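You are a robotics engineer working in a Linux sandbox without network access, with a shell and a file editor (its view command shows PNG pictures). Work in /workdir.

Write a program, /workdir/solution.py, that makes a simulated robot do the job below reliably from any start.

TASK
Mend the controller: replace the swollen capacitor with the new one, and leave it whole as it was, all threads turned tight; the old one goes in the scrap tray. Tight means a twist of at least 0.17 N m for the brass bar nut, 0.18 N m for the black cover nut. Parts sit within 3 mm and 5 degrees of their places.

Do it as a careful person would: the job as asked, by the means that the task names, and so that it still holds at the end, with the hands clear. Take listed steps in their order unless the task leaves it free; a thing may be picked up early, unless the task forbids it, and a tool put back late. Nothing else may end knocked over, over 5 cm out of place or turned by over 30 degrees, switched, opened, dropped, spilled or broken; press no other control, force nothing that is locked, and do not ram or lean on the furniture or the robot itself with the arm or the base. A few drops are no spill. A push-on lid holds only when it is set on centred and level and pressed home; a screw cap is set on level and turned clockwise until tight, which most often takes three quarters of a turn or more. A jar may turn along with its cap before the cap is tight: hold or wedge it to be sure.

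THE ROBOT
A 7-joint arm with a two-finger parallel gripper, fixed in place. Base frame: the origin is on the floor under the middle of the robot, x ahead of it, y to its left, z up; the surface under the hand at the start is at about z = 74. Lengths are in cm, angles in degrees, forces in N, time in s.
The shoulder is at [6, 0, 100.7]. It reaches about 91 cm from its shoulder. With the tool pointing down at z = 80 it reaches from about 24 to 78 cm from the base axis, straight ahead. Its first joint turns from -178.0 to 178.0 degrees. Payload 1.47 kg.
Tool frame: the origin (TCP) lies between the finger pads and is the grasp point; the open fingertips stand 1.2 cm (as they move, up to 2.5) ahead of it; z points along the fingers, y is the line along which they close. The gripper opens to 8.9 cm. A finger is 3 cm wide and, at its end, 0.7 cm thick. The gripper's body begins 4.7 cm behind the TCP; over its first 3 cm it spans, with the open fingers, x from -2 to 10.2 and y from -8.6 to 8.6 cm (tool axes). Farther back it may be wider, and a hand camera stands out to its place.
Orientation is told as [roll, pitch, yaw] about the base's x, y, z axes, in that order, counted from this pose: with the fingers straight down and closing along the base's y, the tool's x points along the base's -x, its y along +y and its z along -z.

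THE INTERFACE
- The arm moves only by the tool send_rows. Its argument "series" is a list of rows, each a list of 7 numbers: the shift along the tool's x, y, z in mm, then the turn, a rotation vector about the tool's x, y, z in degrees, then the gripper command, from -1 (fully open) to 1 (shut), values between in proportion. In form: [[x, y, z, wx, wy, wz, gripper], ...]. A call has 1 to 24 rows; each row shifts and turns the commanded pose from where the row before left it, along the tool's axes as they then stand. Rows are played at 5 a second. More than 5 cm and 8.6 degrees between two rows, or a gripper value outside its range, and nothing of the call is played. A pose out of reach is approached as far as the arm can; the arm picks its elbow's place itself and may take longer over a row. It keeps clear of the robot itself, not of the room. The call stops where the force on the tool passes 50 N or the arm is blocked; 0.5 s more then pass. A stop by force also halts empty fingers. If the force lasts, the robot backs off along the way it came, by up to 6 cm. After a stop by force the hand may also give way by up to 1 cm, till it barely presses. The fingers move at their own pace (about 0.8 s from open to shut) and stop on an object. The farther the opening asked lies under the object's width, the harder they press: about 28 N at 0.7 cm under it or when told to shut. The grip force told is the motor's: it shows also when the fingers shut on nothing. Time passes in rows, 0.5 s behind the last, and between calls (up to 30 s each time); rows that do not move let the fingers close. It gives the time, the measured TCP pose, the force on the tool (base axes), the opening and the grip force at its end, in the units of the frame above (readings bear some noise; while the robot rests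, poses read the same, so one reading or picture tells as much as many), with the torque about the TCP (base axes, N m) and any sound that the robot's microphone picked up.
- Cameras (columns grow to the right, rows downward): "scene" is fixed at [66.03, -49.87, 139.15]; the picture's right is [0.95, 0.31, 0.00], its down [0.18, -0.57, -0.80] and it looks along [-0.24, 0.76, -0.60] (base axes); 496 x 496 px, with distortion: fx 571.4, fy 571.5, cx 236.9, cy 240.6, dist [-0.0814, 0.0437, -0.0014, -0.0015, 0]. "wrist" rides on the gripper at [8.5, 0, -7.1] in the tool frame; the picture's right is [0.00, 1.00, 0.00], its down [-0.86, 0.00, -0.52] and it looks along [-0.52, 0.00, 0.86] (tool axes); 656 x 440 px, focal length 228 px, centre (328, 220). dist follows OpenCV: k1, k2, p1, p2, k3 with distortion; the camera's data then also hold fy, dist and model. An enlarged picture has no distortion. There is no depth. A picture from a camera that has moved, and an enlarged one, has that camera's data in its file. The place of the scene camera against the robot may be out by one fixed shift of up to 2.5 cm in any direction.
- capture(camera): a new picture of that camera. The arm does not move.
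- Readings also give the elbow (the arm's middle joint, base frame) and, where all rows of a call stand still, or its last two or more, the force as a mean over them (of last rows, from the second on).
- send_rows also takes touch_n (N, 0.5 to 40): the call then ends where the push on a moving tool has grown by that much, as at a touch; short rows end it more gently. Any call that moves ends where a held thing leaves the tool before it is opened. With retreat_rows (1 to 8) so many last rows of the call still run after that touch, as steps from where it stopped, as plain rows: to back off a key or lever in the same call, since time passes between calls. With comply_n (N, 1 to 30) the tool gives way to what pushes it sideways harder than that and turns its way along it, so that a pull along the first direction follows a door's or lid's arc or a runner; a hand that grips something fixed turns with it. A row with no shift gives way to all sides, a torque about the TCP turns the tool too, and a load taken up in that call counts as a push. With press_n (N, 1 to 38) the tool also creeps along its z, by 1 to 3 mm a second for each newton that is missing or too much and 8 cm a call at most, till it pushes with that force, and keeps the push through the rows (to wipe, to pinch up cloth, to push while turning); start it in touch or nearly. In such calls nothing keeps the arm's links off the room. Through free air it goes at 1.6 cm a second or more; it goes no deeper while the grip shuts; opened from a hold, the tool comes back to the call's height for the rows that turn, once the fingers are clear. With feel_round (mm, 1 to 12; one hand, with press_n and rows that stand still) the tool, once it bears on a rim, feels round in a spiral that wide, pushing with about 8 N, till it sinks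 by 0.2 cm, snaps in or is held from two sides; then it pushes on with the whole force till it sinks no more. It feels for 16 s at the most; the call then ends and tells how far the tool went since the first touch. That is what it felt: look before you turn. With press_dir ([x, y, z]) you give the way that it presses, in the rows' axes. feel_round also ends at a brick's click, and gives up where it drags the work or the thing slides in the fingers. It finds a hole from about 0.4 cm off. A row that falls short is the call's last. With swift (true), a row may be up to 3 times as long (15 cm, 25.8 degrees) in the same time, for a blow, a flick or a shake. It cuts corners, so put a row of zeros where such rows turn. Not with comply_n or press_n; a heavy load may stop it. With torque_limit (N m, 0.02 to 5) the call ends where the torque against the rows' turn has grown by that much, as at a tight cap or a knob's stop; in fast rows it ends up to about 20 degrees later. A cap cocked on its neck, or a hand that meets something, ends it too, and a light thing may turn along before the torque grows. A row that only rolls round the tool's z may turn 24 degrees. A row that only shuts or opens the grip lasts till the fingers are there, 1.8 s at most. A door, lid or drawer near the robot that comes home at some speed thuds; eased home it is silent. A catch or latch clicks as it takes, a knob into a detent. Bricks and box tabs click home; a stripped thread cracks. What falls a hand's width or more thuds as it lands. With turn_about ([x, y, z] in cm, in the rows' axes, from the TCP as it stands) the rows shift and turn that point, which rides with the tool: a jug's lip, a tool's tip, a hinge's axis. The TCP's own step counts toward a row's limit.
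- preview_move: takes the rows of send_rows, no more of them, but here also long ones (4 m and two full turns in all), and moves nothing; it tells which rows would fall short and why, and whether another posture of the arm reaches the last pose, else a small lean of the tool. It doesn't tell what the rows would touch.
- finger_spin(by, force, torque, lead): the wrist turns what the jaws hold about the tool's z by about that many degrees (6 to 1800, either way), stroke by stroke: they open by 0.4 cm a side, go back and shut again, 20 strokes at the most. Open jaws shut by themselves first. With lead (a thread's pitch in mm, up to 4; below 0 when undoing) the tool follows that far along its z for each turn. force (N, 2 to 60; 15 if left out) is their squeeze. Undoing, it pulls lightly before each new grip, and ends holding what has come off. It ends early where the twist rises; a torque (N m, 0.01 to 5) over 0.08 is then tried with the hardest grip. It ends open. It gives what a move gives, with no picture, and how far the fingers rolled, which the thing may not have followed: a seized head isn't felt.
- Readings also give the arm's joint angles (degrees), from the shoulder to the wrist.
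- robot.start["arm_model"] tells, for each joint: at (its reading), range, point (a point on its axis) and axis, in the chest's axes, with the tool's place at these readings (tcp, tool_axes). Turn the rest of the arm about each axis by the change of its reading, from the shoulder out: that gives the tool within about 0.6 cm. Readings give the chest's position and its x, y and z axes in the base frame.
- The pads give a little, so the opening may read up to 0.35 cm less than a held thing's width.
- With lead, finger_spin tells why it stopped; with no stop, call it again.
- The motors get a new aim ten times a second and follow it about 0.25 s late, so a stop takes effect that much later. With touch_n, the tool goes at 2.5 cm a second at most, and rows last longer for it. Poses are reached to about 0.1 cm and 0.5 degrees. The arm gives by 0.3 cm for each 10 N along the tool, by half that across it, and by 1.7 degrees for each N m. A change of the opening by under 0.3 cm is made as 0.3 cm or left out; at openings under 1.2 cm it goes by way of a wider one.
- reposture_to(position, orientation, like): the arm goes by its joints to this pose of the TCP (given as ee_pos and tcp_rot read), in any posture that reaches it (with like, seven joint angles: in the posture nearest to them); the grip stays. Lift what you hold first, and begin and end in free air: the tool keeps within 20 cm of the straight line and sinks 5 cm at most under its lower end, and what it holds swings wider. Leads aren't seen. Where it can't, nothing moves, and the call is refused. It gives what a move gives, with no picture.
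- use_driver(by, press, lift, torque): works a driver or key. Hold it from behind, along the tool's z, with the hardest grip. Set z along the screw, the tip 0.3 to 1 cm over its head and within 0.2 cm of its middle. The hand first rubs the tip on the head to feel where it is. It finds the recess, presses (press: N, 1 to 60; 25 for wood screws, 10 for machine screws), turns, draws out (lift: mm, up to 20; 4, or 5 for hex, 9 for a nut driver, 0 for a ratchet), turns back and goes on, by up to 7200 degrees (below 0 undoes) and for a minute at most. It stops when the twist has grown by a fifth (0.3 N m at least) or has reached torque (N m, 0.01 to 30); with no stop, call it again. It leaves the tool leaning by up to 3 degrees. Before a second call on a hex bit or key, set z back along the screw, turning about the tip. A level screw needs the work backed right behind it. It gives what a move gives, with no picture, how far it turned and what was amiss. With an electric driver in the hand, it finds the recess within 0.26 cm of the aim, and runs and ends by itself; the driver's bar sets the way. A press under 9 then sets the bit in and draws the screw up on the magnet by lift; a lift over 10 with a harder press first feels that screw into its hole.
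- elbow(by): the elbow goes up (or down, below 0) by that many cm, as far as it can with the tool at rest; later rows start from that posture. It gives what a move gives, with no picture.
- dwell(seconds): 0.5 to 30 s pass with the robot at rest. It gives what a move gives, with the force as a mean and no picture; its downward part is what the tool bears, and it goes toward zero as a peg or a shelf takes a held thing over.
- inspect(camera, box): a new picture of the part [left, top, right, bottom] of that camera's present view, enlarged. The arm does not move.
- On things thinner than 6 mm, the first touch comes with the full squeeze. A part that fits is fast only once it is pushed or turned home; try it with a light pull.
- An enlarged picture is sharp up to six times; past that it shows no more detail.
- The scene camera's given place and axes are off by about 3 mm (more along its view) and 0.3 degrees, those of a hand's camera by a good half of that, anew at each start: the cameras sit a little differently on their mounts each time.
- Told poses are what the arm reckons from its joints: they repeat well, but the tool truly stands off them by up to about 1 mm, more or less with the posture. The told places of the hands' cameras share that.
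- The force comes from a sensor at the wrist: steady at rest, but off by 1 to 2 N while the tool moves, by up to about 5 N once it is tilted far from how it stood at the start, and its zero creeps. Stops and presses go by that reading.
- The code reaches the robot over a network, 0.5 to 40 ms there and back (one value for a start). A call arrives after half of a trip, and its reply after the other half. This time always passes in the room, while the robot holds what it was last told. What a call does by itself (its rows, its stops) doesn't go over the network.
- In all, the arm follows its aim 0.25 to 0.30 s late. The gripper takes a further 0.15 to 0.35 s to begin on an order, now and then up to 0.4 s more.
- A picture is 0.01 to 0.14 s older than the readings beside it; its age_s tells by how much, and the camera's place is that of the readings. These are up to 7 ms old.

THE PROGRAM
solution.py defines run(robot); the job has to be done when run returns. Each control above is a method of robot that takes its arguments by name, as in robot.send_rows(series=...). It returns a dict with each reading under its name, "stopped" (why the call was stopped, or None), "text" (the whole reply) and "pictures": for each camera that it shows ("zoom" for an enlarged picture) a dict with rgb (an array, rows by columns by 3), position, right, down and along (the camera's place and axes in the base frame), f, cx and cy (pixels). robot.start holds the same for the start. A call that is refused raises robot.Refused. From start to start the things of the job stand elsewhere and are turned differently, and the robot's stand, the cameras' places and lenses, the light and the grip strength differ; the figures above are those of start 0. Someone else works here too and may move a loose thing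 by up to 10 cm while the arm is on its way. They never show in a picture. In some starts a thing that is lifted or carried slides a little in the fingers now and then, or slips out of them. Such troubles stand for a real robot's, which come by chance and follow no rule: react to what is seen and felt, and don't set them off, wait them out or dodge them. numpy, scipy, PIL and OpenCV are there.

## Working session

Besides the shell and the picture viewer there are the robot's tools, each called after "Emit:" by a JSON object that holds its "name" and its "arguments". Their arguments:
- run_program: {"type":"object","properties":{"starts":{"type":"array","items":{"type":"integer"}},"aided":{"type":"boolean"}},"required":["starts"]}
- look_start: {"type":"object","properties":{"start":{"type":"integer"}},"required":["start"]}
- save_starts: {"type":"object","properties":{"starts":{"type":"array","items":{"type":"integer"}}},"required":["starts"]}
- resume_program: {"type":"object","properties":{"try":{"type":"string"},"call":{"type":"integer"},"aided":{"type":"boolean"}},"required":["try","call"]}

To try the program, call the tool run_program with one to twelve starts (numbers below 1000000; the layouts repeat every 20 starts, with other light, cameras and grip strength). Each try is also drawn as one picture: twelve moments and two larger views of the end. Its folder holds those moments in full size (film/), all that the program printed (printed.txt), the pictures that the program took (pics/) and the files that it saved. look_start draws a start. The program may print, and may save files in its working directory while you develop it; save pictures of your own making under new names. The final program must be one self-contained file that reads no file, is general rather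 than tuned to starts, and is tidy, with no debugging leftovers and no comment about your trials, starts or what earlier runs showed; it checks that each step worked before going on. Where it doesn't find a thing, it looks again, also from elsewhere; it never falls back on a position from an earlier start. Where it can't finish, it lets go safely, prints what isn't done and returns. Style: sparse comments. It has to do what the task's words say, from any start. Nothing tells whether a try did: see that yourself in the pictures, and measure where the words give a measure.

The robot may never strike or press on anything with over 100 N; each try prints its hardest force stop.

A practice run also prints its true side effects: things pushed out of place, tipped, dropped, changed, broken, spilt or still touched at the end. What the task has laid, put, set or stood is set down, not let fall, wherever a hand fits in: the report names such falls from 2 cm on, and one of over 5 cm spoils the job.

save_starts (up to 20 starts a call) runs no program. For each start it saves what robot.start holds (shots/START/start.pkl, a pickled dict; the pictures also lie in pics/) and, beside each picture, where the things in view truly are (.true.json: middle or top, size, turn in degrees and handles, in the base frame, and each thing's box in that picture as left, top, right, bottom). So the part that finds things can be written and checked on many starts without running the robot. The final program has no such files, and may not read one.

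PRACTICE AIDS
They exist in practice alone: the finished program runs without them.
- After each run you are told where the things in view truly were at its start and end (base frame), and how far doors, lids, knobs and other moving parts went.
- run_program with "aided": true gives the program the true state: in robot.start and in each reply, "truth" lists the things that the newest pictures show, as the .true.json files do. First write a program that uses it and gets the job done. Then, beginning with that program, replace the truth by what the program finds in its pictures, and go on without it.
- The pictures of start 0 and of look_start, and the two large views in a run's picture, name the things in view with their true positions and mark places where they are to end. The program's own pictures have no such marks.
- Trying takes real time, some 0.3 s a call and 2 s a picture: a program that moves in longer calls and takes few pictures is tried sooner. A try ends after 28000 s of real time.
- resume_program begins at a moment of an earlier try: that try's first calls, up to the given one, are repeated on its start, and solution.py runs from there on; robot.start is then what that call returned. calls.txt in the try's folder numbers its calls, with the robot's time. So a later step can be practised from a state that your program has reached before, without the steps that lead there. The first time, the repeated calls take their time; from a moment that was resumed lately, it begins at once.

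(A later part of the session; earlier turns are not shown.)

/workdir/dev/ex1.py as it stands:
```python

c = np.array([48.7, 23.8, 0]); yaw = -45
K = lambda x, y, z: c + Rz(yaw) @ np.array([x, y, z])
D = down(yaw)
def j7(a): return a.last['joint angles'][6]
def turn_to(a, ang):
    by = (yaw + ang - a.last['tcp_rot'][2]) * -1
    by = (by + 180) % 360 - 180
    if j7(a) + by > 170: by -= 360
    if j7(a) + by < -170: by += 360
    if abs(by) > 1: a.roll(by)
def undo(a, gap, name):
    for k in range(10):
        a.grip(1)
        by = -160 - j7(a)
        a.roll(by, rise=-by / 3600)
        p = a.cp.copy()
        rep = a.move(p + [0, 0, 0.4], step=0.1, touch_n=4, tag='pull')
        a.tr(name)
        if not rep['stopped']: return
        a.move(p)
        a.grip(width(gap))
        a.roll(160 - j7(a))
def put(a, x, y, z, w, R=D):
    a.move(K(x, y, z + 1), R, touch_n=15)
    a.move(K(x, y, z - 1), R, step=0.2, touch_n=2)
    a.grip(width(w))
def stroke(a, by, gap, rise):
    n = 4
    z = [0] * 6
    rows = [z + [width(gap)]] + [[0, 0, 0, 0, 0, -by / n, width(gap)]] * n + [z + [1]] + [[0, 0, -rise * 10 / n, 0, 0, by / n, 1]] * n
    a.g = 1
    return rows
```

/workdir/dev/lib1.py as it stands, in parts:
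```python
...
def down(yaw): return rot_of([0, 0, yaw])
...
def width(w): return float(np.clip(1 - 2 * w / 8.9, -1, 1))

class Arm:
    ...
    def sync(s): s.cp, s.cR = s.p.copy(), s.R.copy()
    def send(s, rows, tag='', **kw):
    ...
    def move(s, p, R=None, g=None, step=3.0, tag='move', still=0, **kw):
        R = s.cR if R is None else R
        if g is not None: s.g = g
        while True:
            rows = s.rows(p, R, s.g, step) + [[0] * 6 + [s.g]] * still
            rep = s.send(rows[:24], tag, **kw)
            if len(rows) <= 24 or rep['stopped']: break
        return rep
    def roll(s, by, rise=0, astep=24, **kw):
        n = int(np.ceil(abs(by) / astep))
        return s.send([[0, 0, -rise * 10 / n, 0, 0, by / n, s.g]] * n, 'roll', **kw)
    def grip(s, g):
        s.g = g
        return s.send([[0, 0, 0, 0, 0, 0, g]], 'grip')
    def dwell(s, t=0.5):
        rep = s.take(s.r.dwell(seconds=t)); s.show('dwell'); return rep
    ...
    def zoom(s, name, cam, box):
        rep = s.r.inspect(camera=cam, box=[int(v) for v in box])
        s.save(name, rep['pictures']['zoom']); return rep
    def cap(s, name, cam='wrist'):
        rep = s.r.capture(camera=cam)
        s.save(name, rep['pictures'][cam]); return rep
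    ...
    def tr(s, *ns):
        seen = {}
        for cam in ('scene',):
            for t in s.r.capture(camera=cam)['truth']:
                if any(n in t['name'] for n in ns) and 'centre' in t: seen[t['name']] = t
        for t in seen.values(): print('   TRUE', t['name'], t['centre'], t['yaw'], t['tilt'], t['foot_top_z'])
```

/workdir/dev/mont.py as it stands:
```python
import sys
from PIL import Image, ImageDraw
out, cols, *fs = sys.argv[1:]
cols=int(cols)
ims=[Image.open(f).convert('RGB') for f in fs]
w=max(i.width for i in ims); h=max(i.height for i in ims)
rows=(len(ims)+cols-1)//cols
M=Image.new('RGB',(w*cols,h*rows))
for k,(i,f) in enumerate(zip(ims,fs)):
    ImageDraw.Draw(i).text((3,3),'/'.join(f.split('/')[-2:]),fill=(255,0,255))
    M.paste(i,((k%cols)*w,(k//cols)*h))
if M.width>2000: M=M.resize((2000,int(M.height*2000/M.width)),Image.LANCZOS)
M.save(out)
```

Emit:
{"name": "resume_program", "arguments": {"try": "009_start0", "call": 170, "aided": true}}

```text
start 0: the program ran to its end; ended at 377 s after 38 calls; force stops 0; side effects: bar nut is still touched; picture: runs/010_start0/film.png
truly, at the start (base frame, cm): new capacitor middle [68.2, 10.6, 77.5], turned 45.0 degrees; controller cover middle [48.7, 23.8, 81.1], turned -45.0 degrees; black cover nut middle [52.6, 19.9, 85.5], turned -45.0 degrees; scrap tray top [58.6, -0.9, 75.3], turned -45.0 degrees; blue kit board middle [45.8, 22.4, 76.0], turned -45.0 degrees; controller chassis middle [48.7, 23.8, 80.1], turned -45.0 degrees
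truly, at the end (base frame, cm): new capacitor middle [45.2, 25.2, 78.1], turned 45.0 degrees; red clamp bar middle [46.2, 24.4, 81.4], turned -45.0 degrees; controller cover middle [30.9, 41.5, 80.5], turned -45.0 degrees; brass bar nut middle [43.1, 21.3, 82.3], turned -69.0 degrees; black cover nut middle [25.3, 28.7, 75.9], turned -56.0 degrees; swollen capacitor middle [58.8, -1.2, 77.5], turned 45.0 degrees; scrap tray top [58.6, -1.0, 75.3], turned -45.0 degrees; blue kit board middle [45.9, 22.4, 76.0], turned -45.0 degrees; controller chassis middle [48.7, 23.8, 80.1], turned -45.0 degrees; scrap tray middle [58.6, -1.0, 76.6], turned -45.0 degrees; controller leaflet middle [66.1, 43.1, 87.3], turned -50.0 degrees
 0.6 0. ] [ 0.2 -0.2  0. ] F [0.0, 0.1, 0.9] T [-0.07, 0.06, 0.01] w 1.2 28.4 j7 -10.6 stopped in row 14: the force on the tool changed by as much 
grip t 356.7 [46.11, 24.35, 83.64] [0.0, 0.3, -135.0] err [0.3 0.6 0. ] [ 0.2 -0.2  0. ] F [0.17, 0.29, 0.22] T [-0.03, 0.03, 0.0] w 2.6 0.1 j7 -10.6 
move t 357.7 [46.03, 24.31, 88.01] [0.0, 0.2, -135.0] err [-0.5  0.2  0.1] [ 0.1 -0.1  0. ] F [0.2, 0.4, -0.1] T [-0.06, 0.01, 0.01] w 2.6 0.1 j7 -12.1 
   TRUE red clamp bar [46.2, 24.4, 81.4] -45.0 0 [80.4, 82.4]
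   TRUE controller chassis [48.7, 23.8, 80.1] -45.0 0 [74.9, 85.3]
move t 361.4 [44.13, 9.35, 88.01] [0.3, 0.1, -45.2] err [0.3 0.5 0.1] [ 0.3 -0.1 -0.2] F [0.2, 0.4, 0.1] T [-0.05, 0.02, 0.0] w 3.6 0.0 j7 -122.2 
move t 366.0 [44.12, 9.35, 77.85] [0.2, 0.2, -45.2] err [ 0.2  0.5 -0. ] [ 0.3 -0.  -0.2] F [0.1, 0.5, 0.2] T [-0.07, 0.0, 0.02] w 3.6 0.2 j7 -120.4 
grip t 367.4 [44.11, 9.35, 77.87] [0.2, 0.2, -45.2] err [0.1 0.5 0.2] [ 0.3 -0.  -0.2] F [-0.08, 0.34, 0.48] T [-0.07, 0.02, 0.02] w 2.44 27.7 j7 -120.4 
move t 368.5 [44.14, 9.37, 86.04] [0.2, 0.2, -45.3] err [0.4 0.7 0.4] [ 0.3 -0.  -0.3] F [0.3, 0.5, 0.0] T [-0.08, 0.05, 0.0] w 2.44 27.5 j7 -121.9 
move t 371.1 [43.12, 21.29, 86.09] [-0.1, 0.0, -92.8] err [ 0.1 -0.4  0.9] [0.  0.1 0.2] F [0.2, 0.4, -0.2] T [-0.05, 0.01, 0.01] w 2.44 27.9 j7 -57.1 
move t 373.7 [43.13, 21.36, 84.39] [-0.2, 0.0, -92.8] err [0.2 0.3 0. ] [0.  0.2 0.2] F [0.0, 0.5, 0.5] T [-0.07, 0.02, 0.02] w 2.44 27.6 j7 -56.4 stopped in row 11: the force on the tool changed by as much 
   TRUE brass bar nut [43.1, 21.3, 82.3] 15.0 0 [81.4, 83.1]
turn t 375.3 [43.16, 21.33, 84.36] [-0.1, 0.0, -177.0] err [ 0.5  0.  -0.3] [ 0.1  0.  -0. ] F [-0.6, -0.1, 2.3] T [-0.07, 0.05, 0.03] w 2.44 27.9 j7 27.5 
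time_s: 375.3
ee_pos: [43.16, 21.33, 84.36]
tcp_rot: [-0.1, 0.0, -177.0]
force: [-0.6, -0.1, 2.3]
ft_torque: [-0.07, 0.05, 0.03]
grip_width: 2.44
finger_force: 27.9
joint angles: [16.7, 3.2, 13.1, 135.7, -1.0, 41.2, 27.5]
elbow: [12.11, 3.11, 129.73]
joints allow a turn about the tool's z of: [140.0, -200.0]
chest position: [0.0, 0.01, 100.7]
chest axes: [[1.0, 0.0, 0.0001], [0.0, 1.0, 0.0], [-0.0001, 0.0, 1.0]]
   TRUE brass bar nut [43.1, 21.3, 82.3] -69.0 0 [81.4, 83.1]
pull t 376.9 [43.16, 21.33, 84.36] [-0.1, 0.0, -177.0] err [0. 0. 0.] [0. 0. 0.] F [0.0, 0.3, -0.5] T [-0.06, 0.02, 0.0] w 2.44 28.0 j7 27.6 stopped in row 5: the force on the tool changed by as much a
   TRUE brass bar nut [43.1, 21.3, 82.3] -69.0 0 [81.4, 83.1]
```

```bash
cd /workdir; cd runs/010_start0; cut -c1-200 printed.txt; tail -12 calls.txt; python3 ../../dev/mont.py ../../pics/a.png 3 g1.png g3z.png g4s.png g5s.png b0.png b0s.png
```

```text
move t 320.0 [67.52, 11.41, 82.03] [0.0, 0.3, -45.0] err [ 1.2 -0.5  0.3] [0.2 0.2 0. ] F [0.2, 0.2, 0.4] T [-0.02, 0.01, 0.0] w 5.68 0.1 j7 -126.0 
move t 321.9 [67.44, 11.42, 78.7] [-0.1, 0.3, -45.0] err [ 0.4 -0.4  0. ] [0.1 0.3 0. ] F [0.5, 0.0, 0.1] T [0.0, 0.06, -0.01] w 5.68 0.1 j7 -126.9 
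grip t 323.8 [67.42, 11.45, 78.71] [0.1, 0.2, -45.0] err [ 0.2 -0.1  0.1] [ 0.2  0.1 -0. ] F [0.21, 0.25, 0.13] T [-0.01, 0.03, -0.01] w 4.48 28.0 j7 -126.9 
move t 325.4 [67.49, 11.44, 81.03] [0.1, 0.2, -45.0] err [ 0.9 -0.2  0.3] [ 0.2  0.1 -0. ] F [0.2, 0.3, -1.4] T [-0.03, 0.03, 0.01] w 4.48 27.8 j7 -126.7 
move t 326.9 [67.44, 11.41, 90.49] [0.1, 0.3, -45.0] err [ 0.4 -0.5 -0.1] [ 0.3  0.1 -0. ] F [0.3, -0.3, -1.3] T [0.04, 0.05, 0.01] w 4.48 27.6 j7 -125.9 
move t 329.5 [44.36, 25.99, 90.5] [0.0, 0.2, -45.0] err [-0.3 -0.   0. ] [0.1 0.1 0. ] F [0.2, 0.2, -1.6] T [-0.02, 0.04, -0.01] w 4.48 28.1 j7 -100.8 
move t 330.6 [44.42, 26.05, 83.03] [0.1, 0.2, -45.0] err [0.3 0.6 0.3] [ 0.2  0.1 -0. ] F [0.2, 0.4, -1.1] T [-0.04, 0.02, 0.0] w 4.48 28.1 j7 -100.0 
move t 335.5 [44.42, 26.02, 79.31] [0.1, 0.2, -45.0] err [0.3 0.3 0. ] [ 0.2  0.1 -0. ] F [-0.1, -0.1, 0.2] T [-0.02, 0.02, 0.01] w 4.48 27.6 j7 -100.4 stopped in row 22: the force on the tool changed
grip t 336.7 [44.42, 26.02, 79.31] [0.1, 0.2, -45.0] err [0.3 0.3 0. ] [ 0.2  0.1 -0. ] F [0.23, 0.11, 0.11] T [-0.04, 0.03, -0.01] w 5.36 0.1 j7 -100.4 
move t 338.0 [44.37, 25.99, 90.02] [0.2, 0.2, -45.0] err [-0.2 -0.   0.2] [ 0.3 -0.  -0. ] F [0.3, 0.6, 0.2] T [-0.09, 0.04, 0.02] w 5.36 0.1 j7 -101.0 
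   TRUE new capacitor [45.2, 25.2, 78.1] 45.0 90 [75.9, 80.3]
   TRUE controller chassis [48.7, 23.8, 80.1] -45.0 0 [74.9, 85.3]
move t 340.4 [34.33, 19.25, 90.03] [0.2, 0.2, -45.0] err [1.3 0.5 0.3] [ 0.3 -0.  -0. ] F [0.1, 0.2, 0.0] T [-0.03, 0.0, 0.0] w 2.56 0.1 j7 -102.5 
move t 345.7 [34.28, 19.23, 78.09] [0.1, 0.2, -45.0] err [0.8 0.3 0.4] [ 0.2  0.1 -0. ] F [0.3, 0.1, 0.2] T [-0.02, 0.04, 0.0] w 2.56 0.0 j7 -101.5 
grip t 347.1 [34.27, 19.23, 78.1] [0.1, 0.2, -45.0] err [0.7 0.3 0.5] [ 0.2  0.1 -0. ] F [0.32, 0.16, 0.4] T [-0.04, 0.05, 0.01] w 1.2 27.6 j7 -101.5 
move t 349.0 [34.21, 19.21, 85.9] [0.1, 0.2, -45.0] err [ 0.1  0.1 -1. ] [ 0.2  0.1 -0. ] F [0.4, 0.2, -0.5] T [-0.02, 0.05, 0.0] w 1.2 28.4 j7 -102.3 
roll t 350.4 [34.19, 19.25, 85.91] [0.1, 0.2, -135.0] err [-0.1  0.5 -0.9] [ 0.1 -0.2 -0. ] F [0.4, 0.3, -0.6] T [-0.05, 0.06, 0.0] w 1.2 28.3 j7 -15.6 
move t 352.0 [46.09, 24.35, 85.96] [0.0, 0.2, -134.9] err [ 0.1  0.6 -0.4] [ 0.1 -0.1  0.1] F [0.2, 0.2, -0.4] T [-0.04, 0.01, 0.01] w 1.2 28.2 j7 -11.5 
move t 355.4 [46.11, 24.35, 83.64] [0.0, 0.3, -135.0] err [0.3 0.6 0. ] [ 0.2 -0.2  0. ] F [0.0, 0.1, 0.9] T [-0.07, 0.06, 0.01] w 1.2 28.4 j7 -10.6 stopped in row 14: the force on the tool changed by
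grip t 356.7 [46.11, 24.35, 83.64] [0.0, 0.3, -135.0] err [0.3 0.6 0. ] [ 0.2 -0.2  0. ] F [0.17, 0.29, 0.22] T [-0.03, 0.03, 0.0] w 2.6 0.1 j7 -10.6 
move t 357.7 [46.03, 24.31, 88.01] [0.0, 0.2, -135.0] err [-0.5  0.2  0.1] [ 0.1 -0.1  0. ] F [0.2, 0.4, -0.1] T [-0.06, 0.01, 0.01] w 2.6 0.1 j7 -12.1 
   TRUE red clamp bar [46.2, 24.4, 81.4] -45.0 0 [80.4, 82.4]
   TRUE controller chassis [48.7, 23.8, 80.1] -45.0 0 [74.9, 85.3]
move t 361.4 [44.13, 9.35, 88.01] [0.3, 0.1, -45.2] err [0.3 0.5 0.1] [ 0.3 -0.1 -0.2] F [0.2, 0.4, 0.1] T [-0.05, 0.02, 0.0] w 3.6 0.0 j7 -122.2 
move t 366.0 [44.12, 9.35, 77.85] [0.2, 0.2, -45.2] err [ 0.2  0.5 -0. ] [ 0.3 -0.  -0.2] F [0.1, 0.5, 0.2] T [-0.07, 0.0, 0.02] w 3.6 0.2 j7 -120.4 
grip t 367.4 [44.11, 9.35, 77.87] [0.2, 0.2, -45.2] err [0.1 0.5 0.2] [ 0.3 -0.  -0.2] F [-0.08, 0.34, 0.48] T [-0.07, 0.02, 0.02] w 2.44 27.7 j7 -120.4 
move t 368.5 [44.14, 9.37, 86.04] [0.2, 0.2, -45.3] err [0.4 0.7 0.4] [ 0.3 -0.  -0.3] F [0.3, 0.5, 0.0] T [-0.08, 0.05, 0.0] w 2.44 27.5 j7 -121.9 
move t 371.1 [43.12, 21.29, 86.09] [-0.1, 0.0, -92.8] err [ 0.1 -0.4  0.9] [0.  0.1 0.2] F [0.2, 0.4, -0.2] T [-0.05, 0.01, 0.01] w 2.44 27.9 j7 -57.1 
move t 373.7 [43.13, 21.36, 84.39] [-0.2, 0.0, -92.8] err [0.2 0.3 0. ] [0.  0.2 0.2] F [0.0, 0.5, 0.5] T [-0.07, 0.02, 0.02] w 2.44 27.6 j7 -56.4 stopped in row 11: the force on the tool changed by a
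   TRUE brass bar nut [43.1, 21.3, 82.3] 15.0 0 [81.4, 83.1]
turn t 375.3 [43.16, 21.33, 84.36] [-0.1, 0.0, -177.0] err [ 0.5  0.  -0.3] [ 0.1  0.  -0. ] F [-0.6, -0.1, 2.3] T [-0.07, 0.05, 0.03] w 2.44 27.9 j7 27.5 
time_s: 375.3
ee_pos: [43.16, 21.33, 84.36]
tcp_rot: [-0.1, 0.0, -177.0]
force: [-0.6, -0.1, 2.3]
ft_torque: [-0.07, 0.05, 0.03]
grip_width: 2.44
finger_force: 27.9
joint angles: [16.7, 3.2, 13.1, 135.7, -1.0, 41.2, 27.5]
elbow: [12.11, 3.11, 129.73]
joints allow a turn about the tool's z of: [140.0, -200.0]
chest position: [0.0, 0.01, 100.7]
chest axes: [[1.0, 0.0, 0.0001], [0.0, 1.0, 0.0], [-0.0001, 0.0, 1.0]]
   TRUE brass bar nut [43.1, 21.3, 82.3] -69.0 0 [81.4, 83.1]
pull t 376.9 [43.16, 21.33, 84.36] [-0.1, 0.0, -177.0] err [0. 0. 0.] [0. 0. 0.] F [0.0, 0.3, -0.5] T [-0.06, 0.02, 0.0] w 2.44 28.0 j7 27.6 stopped in row 5: the force on the tool changed by as much 
   TRUE brass bar nut [43.1, 21.3, 82.3] -69.0 0 [81.4, 83.1]
197 366.0 s send_rows
198 367.4 s send_rows
199 368.5 s send_rows
200 371.1 s send_rows
201 371.1 s inspect
202 373.7 s send_rows
203 373.7 s capture
204 373.8 s inspect
205 375.3 s send_rows
206 375.3 s capture
207 376.9 s send_rows
208 376.9 s capture
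```

View /workdir/pics/a.png

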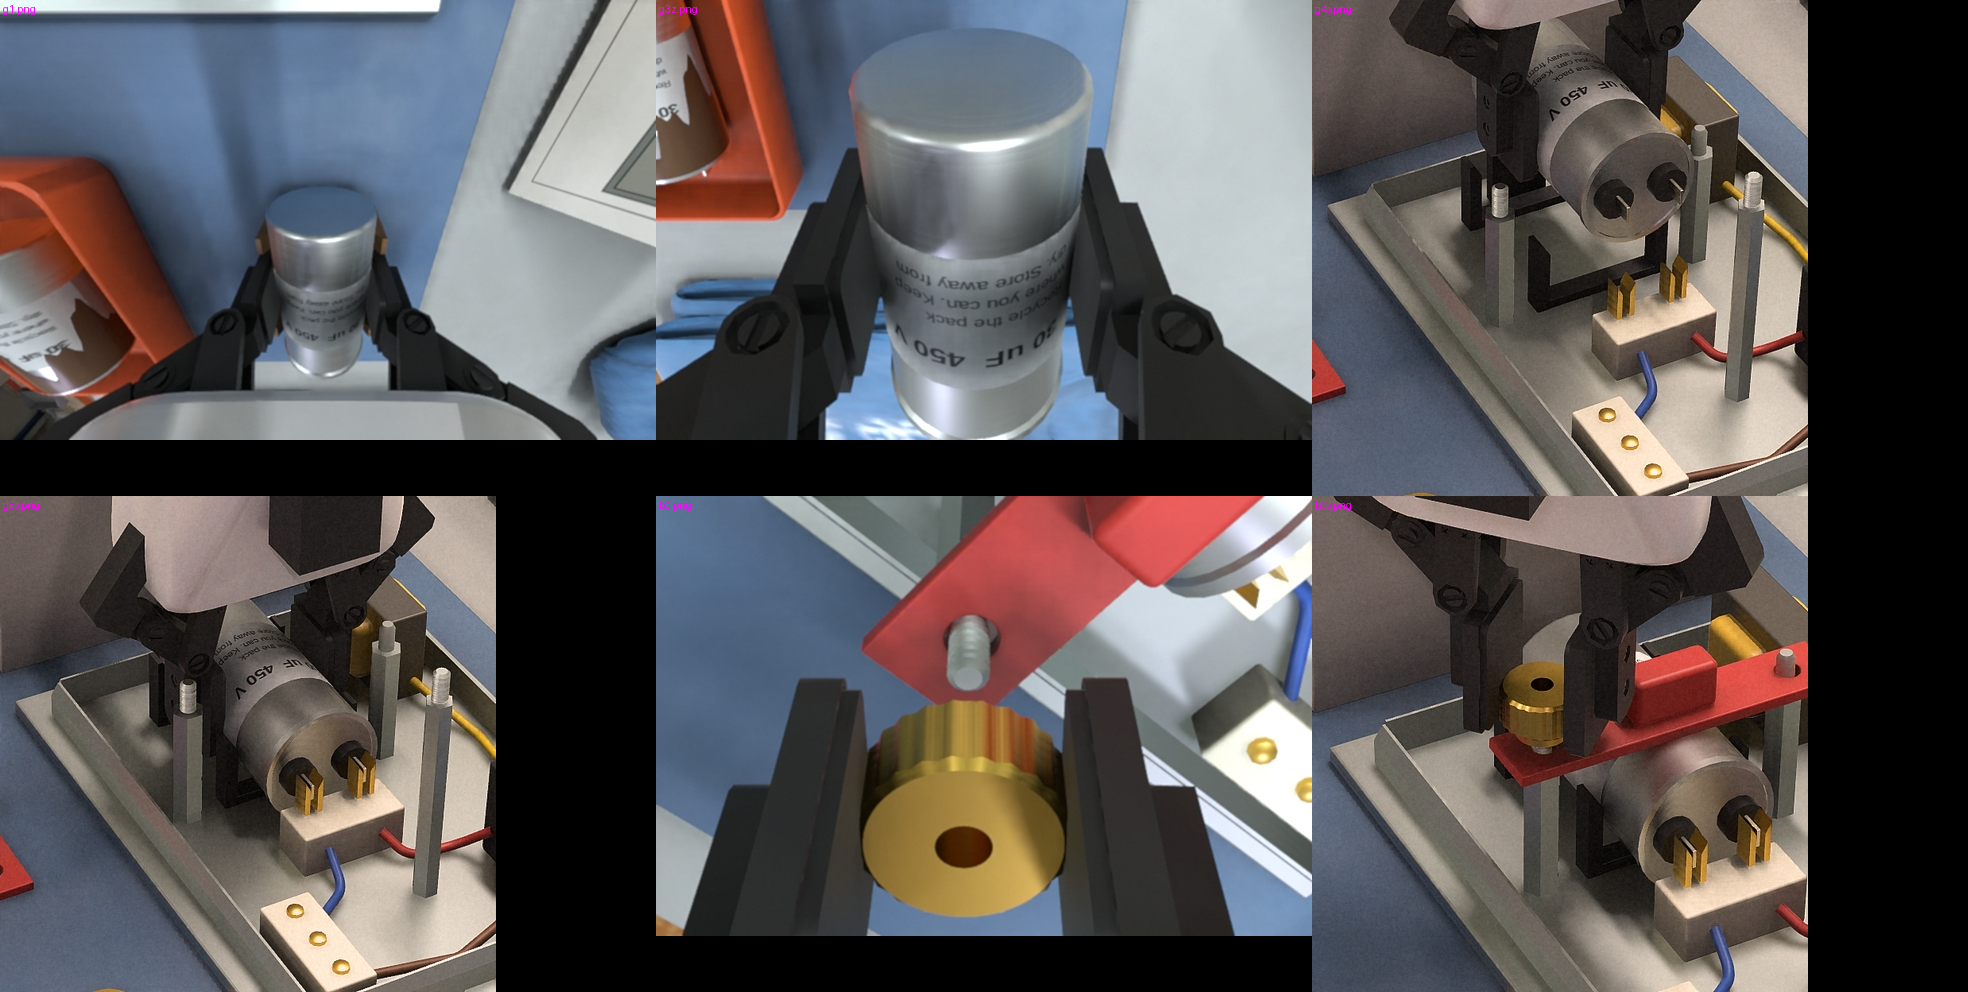

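```bash
cd /workdir; 
cat dev/lib1.py dev/ex1.py > solution.py; cat >> solution.py <<'EOF'

def run(robot):
    a = Arm(robot)
    a.cp = K(-2.2, -5.7, a.p[2]); a.cp[:2] = a.p[:2]; a.cR = down(yaw - 132)
    z = [0] * 6
    for k in range(30):
        rep = a.send(stroke(a, 84, 3.1, -84 / 3600), 'stroke', torque_limit=0.08)
        if rep['stopped']: print(rep['text']); break
    a.tr('brass', 'chassis')
    a.dwell()
    for k in range(12):
        rep = a.send([[0, 0, 0, 0, 0, 1.5, 1]] + [z + [1]] * 2, 'nudge')
        if abs(rep['ft_torque'][2]) > 0.25: break
    print(rep['text'])
    a.tr('brass', 'chassis')
    a.grip(width(3.2))
    a.move(a.cp + [0, 0, 8])
    a.move(K(-27, 0, 92), D, g=width(3))
    a.move(K(-27, 0, 86.9), D, touch_n=5)
    a.grip(1)
    a.move(K(-27, 0, 98.5), D, step=1.5)
    a.move(K(-2, 0, 98.5), D)
    a.cap('c0'); a.cap('c0s', 'scene')
    a.move(K(-2, 0, 90.5), D, touch_n=4)
    a.cap('c1'); a.zoom('c1s', 'scene', [195, 165, 365, 345])
    a.move(K(-2, 0, 87), D, step=0.2, touch_n=4)
    a.grip(width(3))
    a.move(K(-2, 0, 92), D)
    a.tr('cover', 'chassis')
    a.move(K(-20, -13, 92), D, g=width(4.4))
    a.move(K(-20, -13, 77.8), D, touch_n=5)
    a.grip(1)
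    a.move(K(-20, -13, 90), D)
    a.move(K(5.5, 0, 90), D)
    a.roll(-150 - j7(a))
    a.move(K(5.5, 0, 87), step=0.2, touch_n=2)
    a.tr('black')
    rep = a.send([[0, 0, 0, 0, 0, 21, 1]] * 14, 'turn', press_n=4, torque_limit=0.08); a.sync()
    a.tr('black')
    for k in range(8):
        a.grip(width(4)); a.roll(-300); a.grip(1)
        rep = a.roll(300, rise=-300 / 3600, torque_limit=0.08)
        if rep['stopped']: print(rep['text']); break
    a.dwell()
    for k in range(12):
        rep = a.send([[0, 0, 0, 0, 0, 1.5, 1]] + [z + [1]] * 2, 'nudge')
        if abs(rep['ft_torque'][2]) > 0.25: break
    a.tr('black', 'chassis')
    a.grip(width(4.4))
    a.move(a.cp + [0, 0, 10])
EOF
```

```text
(no output)
```

Emit:
{"name": "resume_program", "arguments": {"try": "010_start0", "call": 207, "aided": true}}

```text
start 0: the program ran to its end; ended at 595 s after 102 calls; force stops 0; side effects: none; picture: runs/011_start0/film.png
truly, at the start (base frame, cm): new capacitor middle [68.2, 10.6, 77.5], turned 45.0 degrees; controller cover middle [48.7, 23.8, 81.1], turned -45.0 degrees; black cover nut middle [52.6, 19.9, 85.5], turned -45.0 degrees; scrap tray top [58.6, -0.9, 75.3], turned -45.0 degrees; blue kit board middle [45.8, 22.4, 76.0], turned -45.0 degrees; controller chassis middle [48.7, 23.8, 80.1], turned -45.0 degrees
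truly, at the end (base frame, cm): controller cover middle [48.7, 23.9, 81.1], turned -45.0 degrees; black cover nut middle [52.6, 19.9, 85.5], turned 11.0 degrees; swollen capacitor middle [58.8, -1.1, 77.6], turned 45.0 degrees; scrap tray top [58.6, -0.9, 75.3], turned -45.0 degrees; controller chassis middle [48.7, 23.8, 80.1], turned -45.0 degrees; blue kit board middle [45.9, 22.4, 76.0], turned -45.0 degrees; controller leaflet middle [66.1, 43.1, 87.3], turned -50.0 degrees; scrap tray middle [58.6, -0.9, 76.6], turned -45.0 degrees
ped in row 3: the torque grew by the amount asked; the commanded pose is now the measured one
dwell t 578.3 [52.58, 19.95, 87.0] [-0.1, -0.1, -14.8] err [0. 0. 0.] [0. 0. 0.] F [0.61, 0.33, 0.53] T [-0.09, 0.05, 0.03] w 3.08 28.2 j7 -137.8 
nudge t 579.4 [52.58, 19.95, 87.0] [-0.1, -0.1, -16.3] err [0. 0. 0.] [-0.  0. -0.] F [0.43, 0.46, 0.15] T [-0.08, 0.03, 0.01] w 3.08 27.9 j7 -136.3 
nudge t 580.6 [52.58, 19.95, 87.0] [-0.1, -0.1, -17.8] err [0. 0. 0.] [-0.  0. -0.] F [0.18, 0.39, 0.21] T [-0.06, 0.01, 0.02] w 3.08 28.8 j7 -134.9 
nudge t 581.7 [52.58, 19.95, 87.0] [-0.1, -0.1, -19.2] err [0. 0. 0.] [-0.   0.   0.1] F [0.16, 0.41, 0.17] T [-0.06, 0.0, 0.01] w 3.08 28.3 j7 -133.5 
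nudge t 582.9 [52.58, 19.95, 87.0] [-0.1, -0.1, -20.9] err [0. 0. 0.] [-0.   0.  -0.1] F [0.12, 0.43, 0.2] T [-0.06, 0.01, 0.01] w 3.08 28.0 j7 -131.8 
nudge t 584.0 [52.58, 19.95, 87.0] [-0.1, -0.1, -22.1] err [0. 0. 0.] [-0.   0.   0.2] F [0.2, 0.41, 0.19] T [-0.05, 0.02, 0.02] w 3.08 27.7 j7 -130.7 
nudge t 585.2 [52.58, 19.95, 87.0] [-0.1, -0.1, -23.6] err [0. 0. 0.] [-0.   0.   0.2] F [0.22, 0.53, 0.19] T [-0.07, 0.04, 0.01] w 3.08 27.9 j7 -129.2 
nudge t 586.3 [52.58, 19.95, 87.0] [-0.1, -0.1, -25.2] err [0. 0. 0.] [-0.   0.   0.1] F [0.22, 0.46, 0.19] T [-0.05, 0.02, 0.02] w 3.08 27.9 j7 -127.6 
nudge t 587.5 [52.58, 19.95, 87.0] [-0.1, -0.1, -26.9] err [0. 0. 0.] [-0.   0.  -0.1] F [0.14, 0.42, 0.22] T [-0.06, 0.02, 0.01] w 3.08 27.5 j7 -126.0 
nudge t 588.6 [52.58, 19.95, 87.0] [-0.1, -0.1, -28.0] err [0. 0. 0.] [-0.   0.   0.3] F [0.27, 0.36, 0.18] T [-0.07, 0.04, 0.03] w 3.08 27.5 j7 -124.9 
nudge t 589.8 [52.58, 19.95, 87.0] [-0.1, -0.1, -29.7] err [0. 0. 0.] [-0.   0.   0.1] F [0.34, 0.35, 0.15] T [-0.05, 0.05, 0.01] w 3.08 28.4 j7 -123.2 
nudge t 590.9 [52.58, 19.95, 87.0] [-0.1, -0.1, -31.2] err [0. 0. 0.] [-0.   0.   0.1] F [0.4, 0.2, 0.27] T [-0.05, 0.04, 0.02] w 3.08 27.7 j7 -121.8 
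nudge t 592.0 [52.58, 19.95, 87.0] [-0.1, -0.1, -32.6] err [0. 0. 0.] [-0.   0.   0.2] F [0.24, 0.29, 0.21] T [-0.04, 0.02, 0.01] w 3.08 27.7 j7 -120.4 
   TRUE black cover nut [52.6, 19.9, 85.5] 11.0 0 [84.5, 86.5]
   TRUE controller chassis [48.7, 23.8, 80.1] -45.0 0 [74.9, 85.3]
grip t 593.2 [52.58, 19.95, 87.0] [-0.1, -0.1, -32.7] err [0. 0. 0.] [-0.   0.   0.1] F [0.22, 0.34, 0.24] T [-0.05, 0.03, 0.0] w 4.4 0.0 j7 -120.4 
move t 594.6 [52.58, 19.97, 96.93] [0.0, -0.1, -32.7] err [ 0.   0.2 -0.7] [ 0.1 -0.   0.1] F [0.3, 0.2, -0.1] T [-0.03, 0.03, 0.01] w 4.36 0.1 j7 -122.3
```

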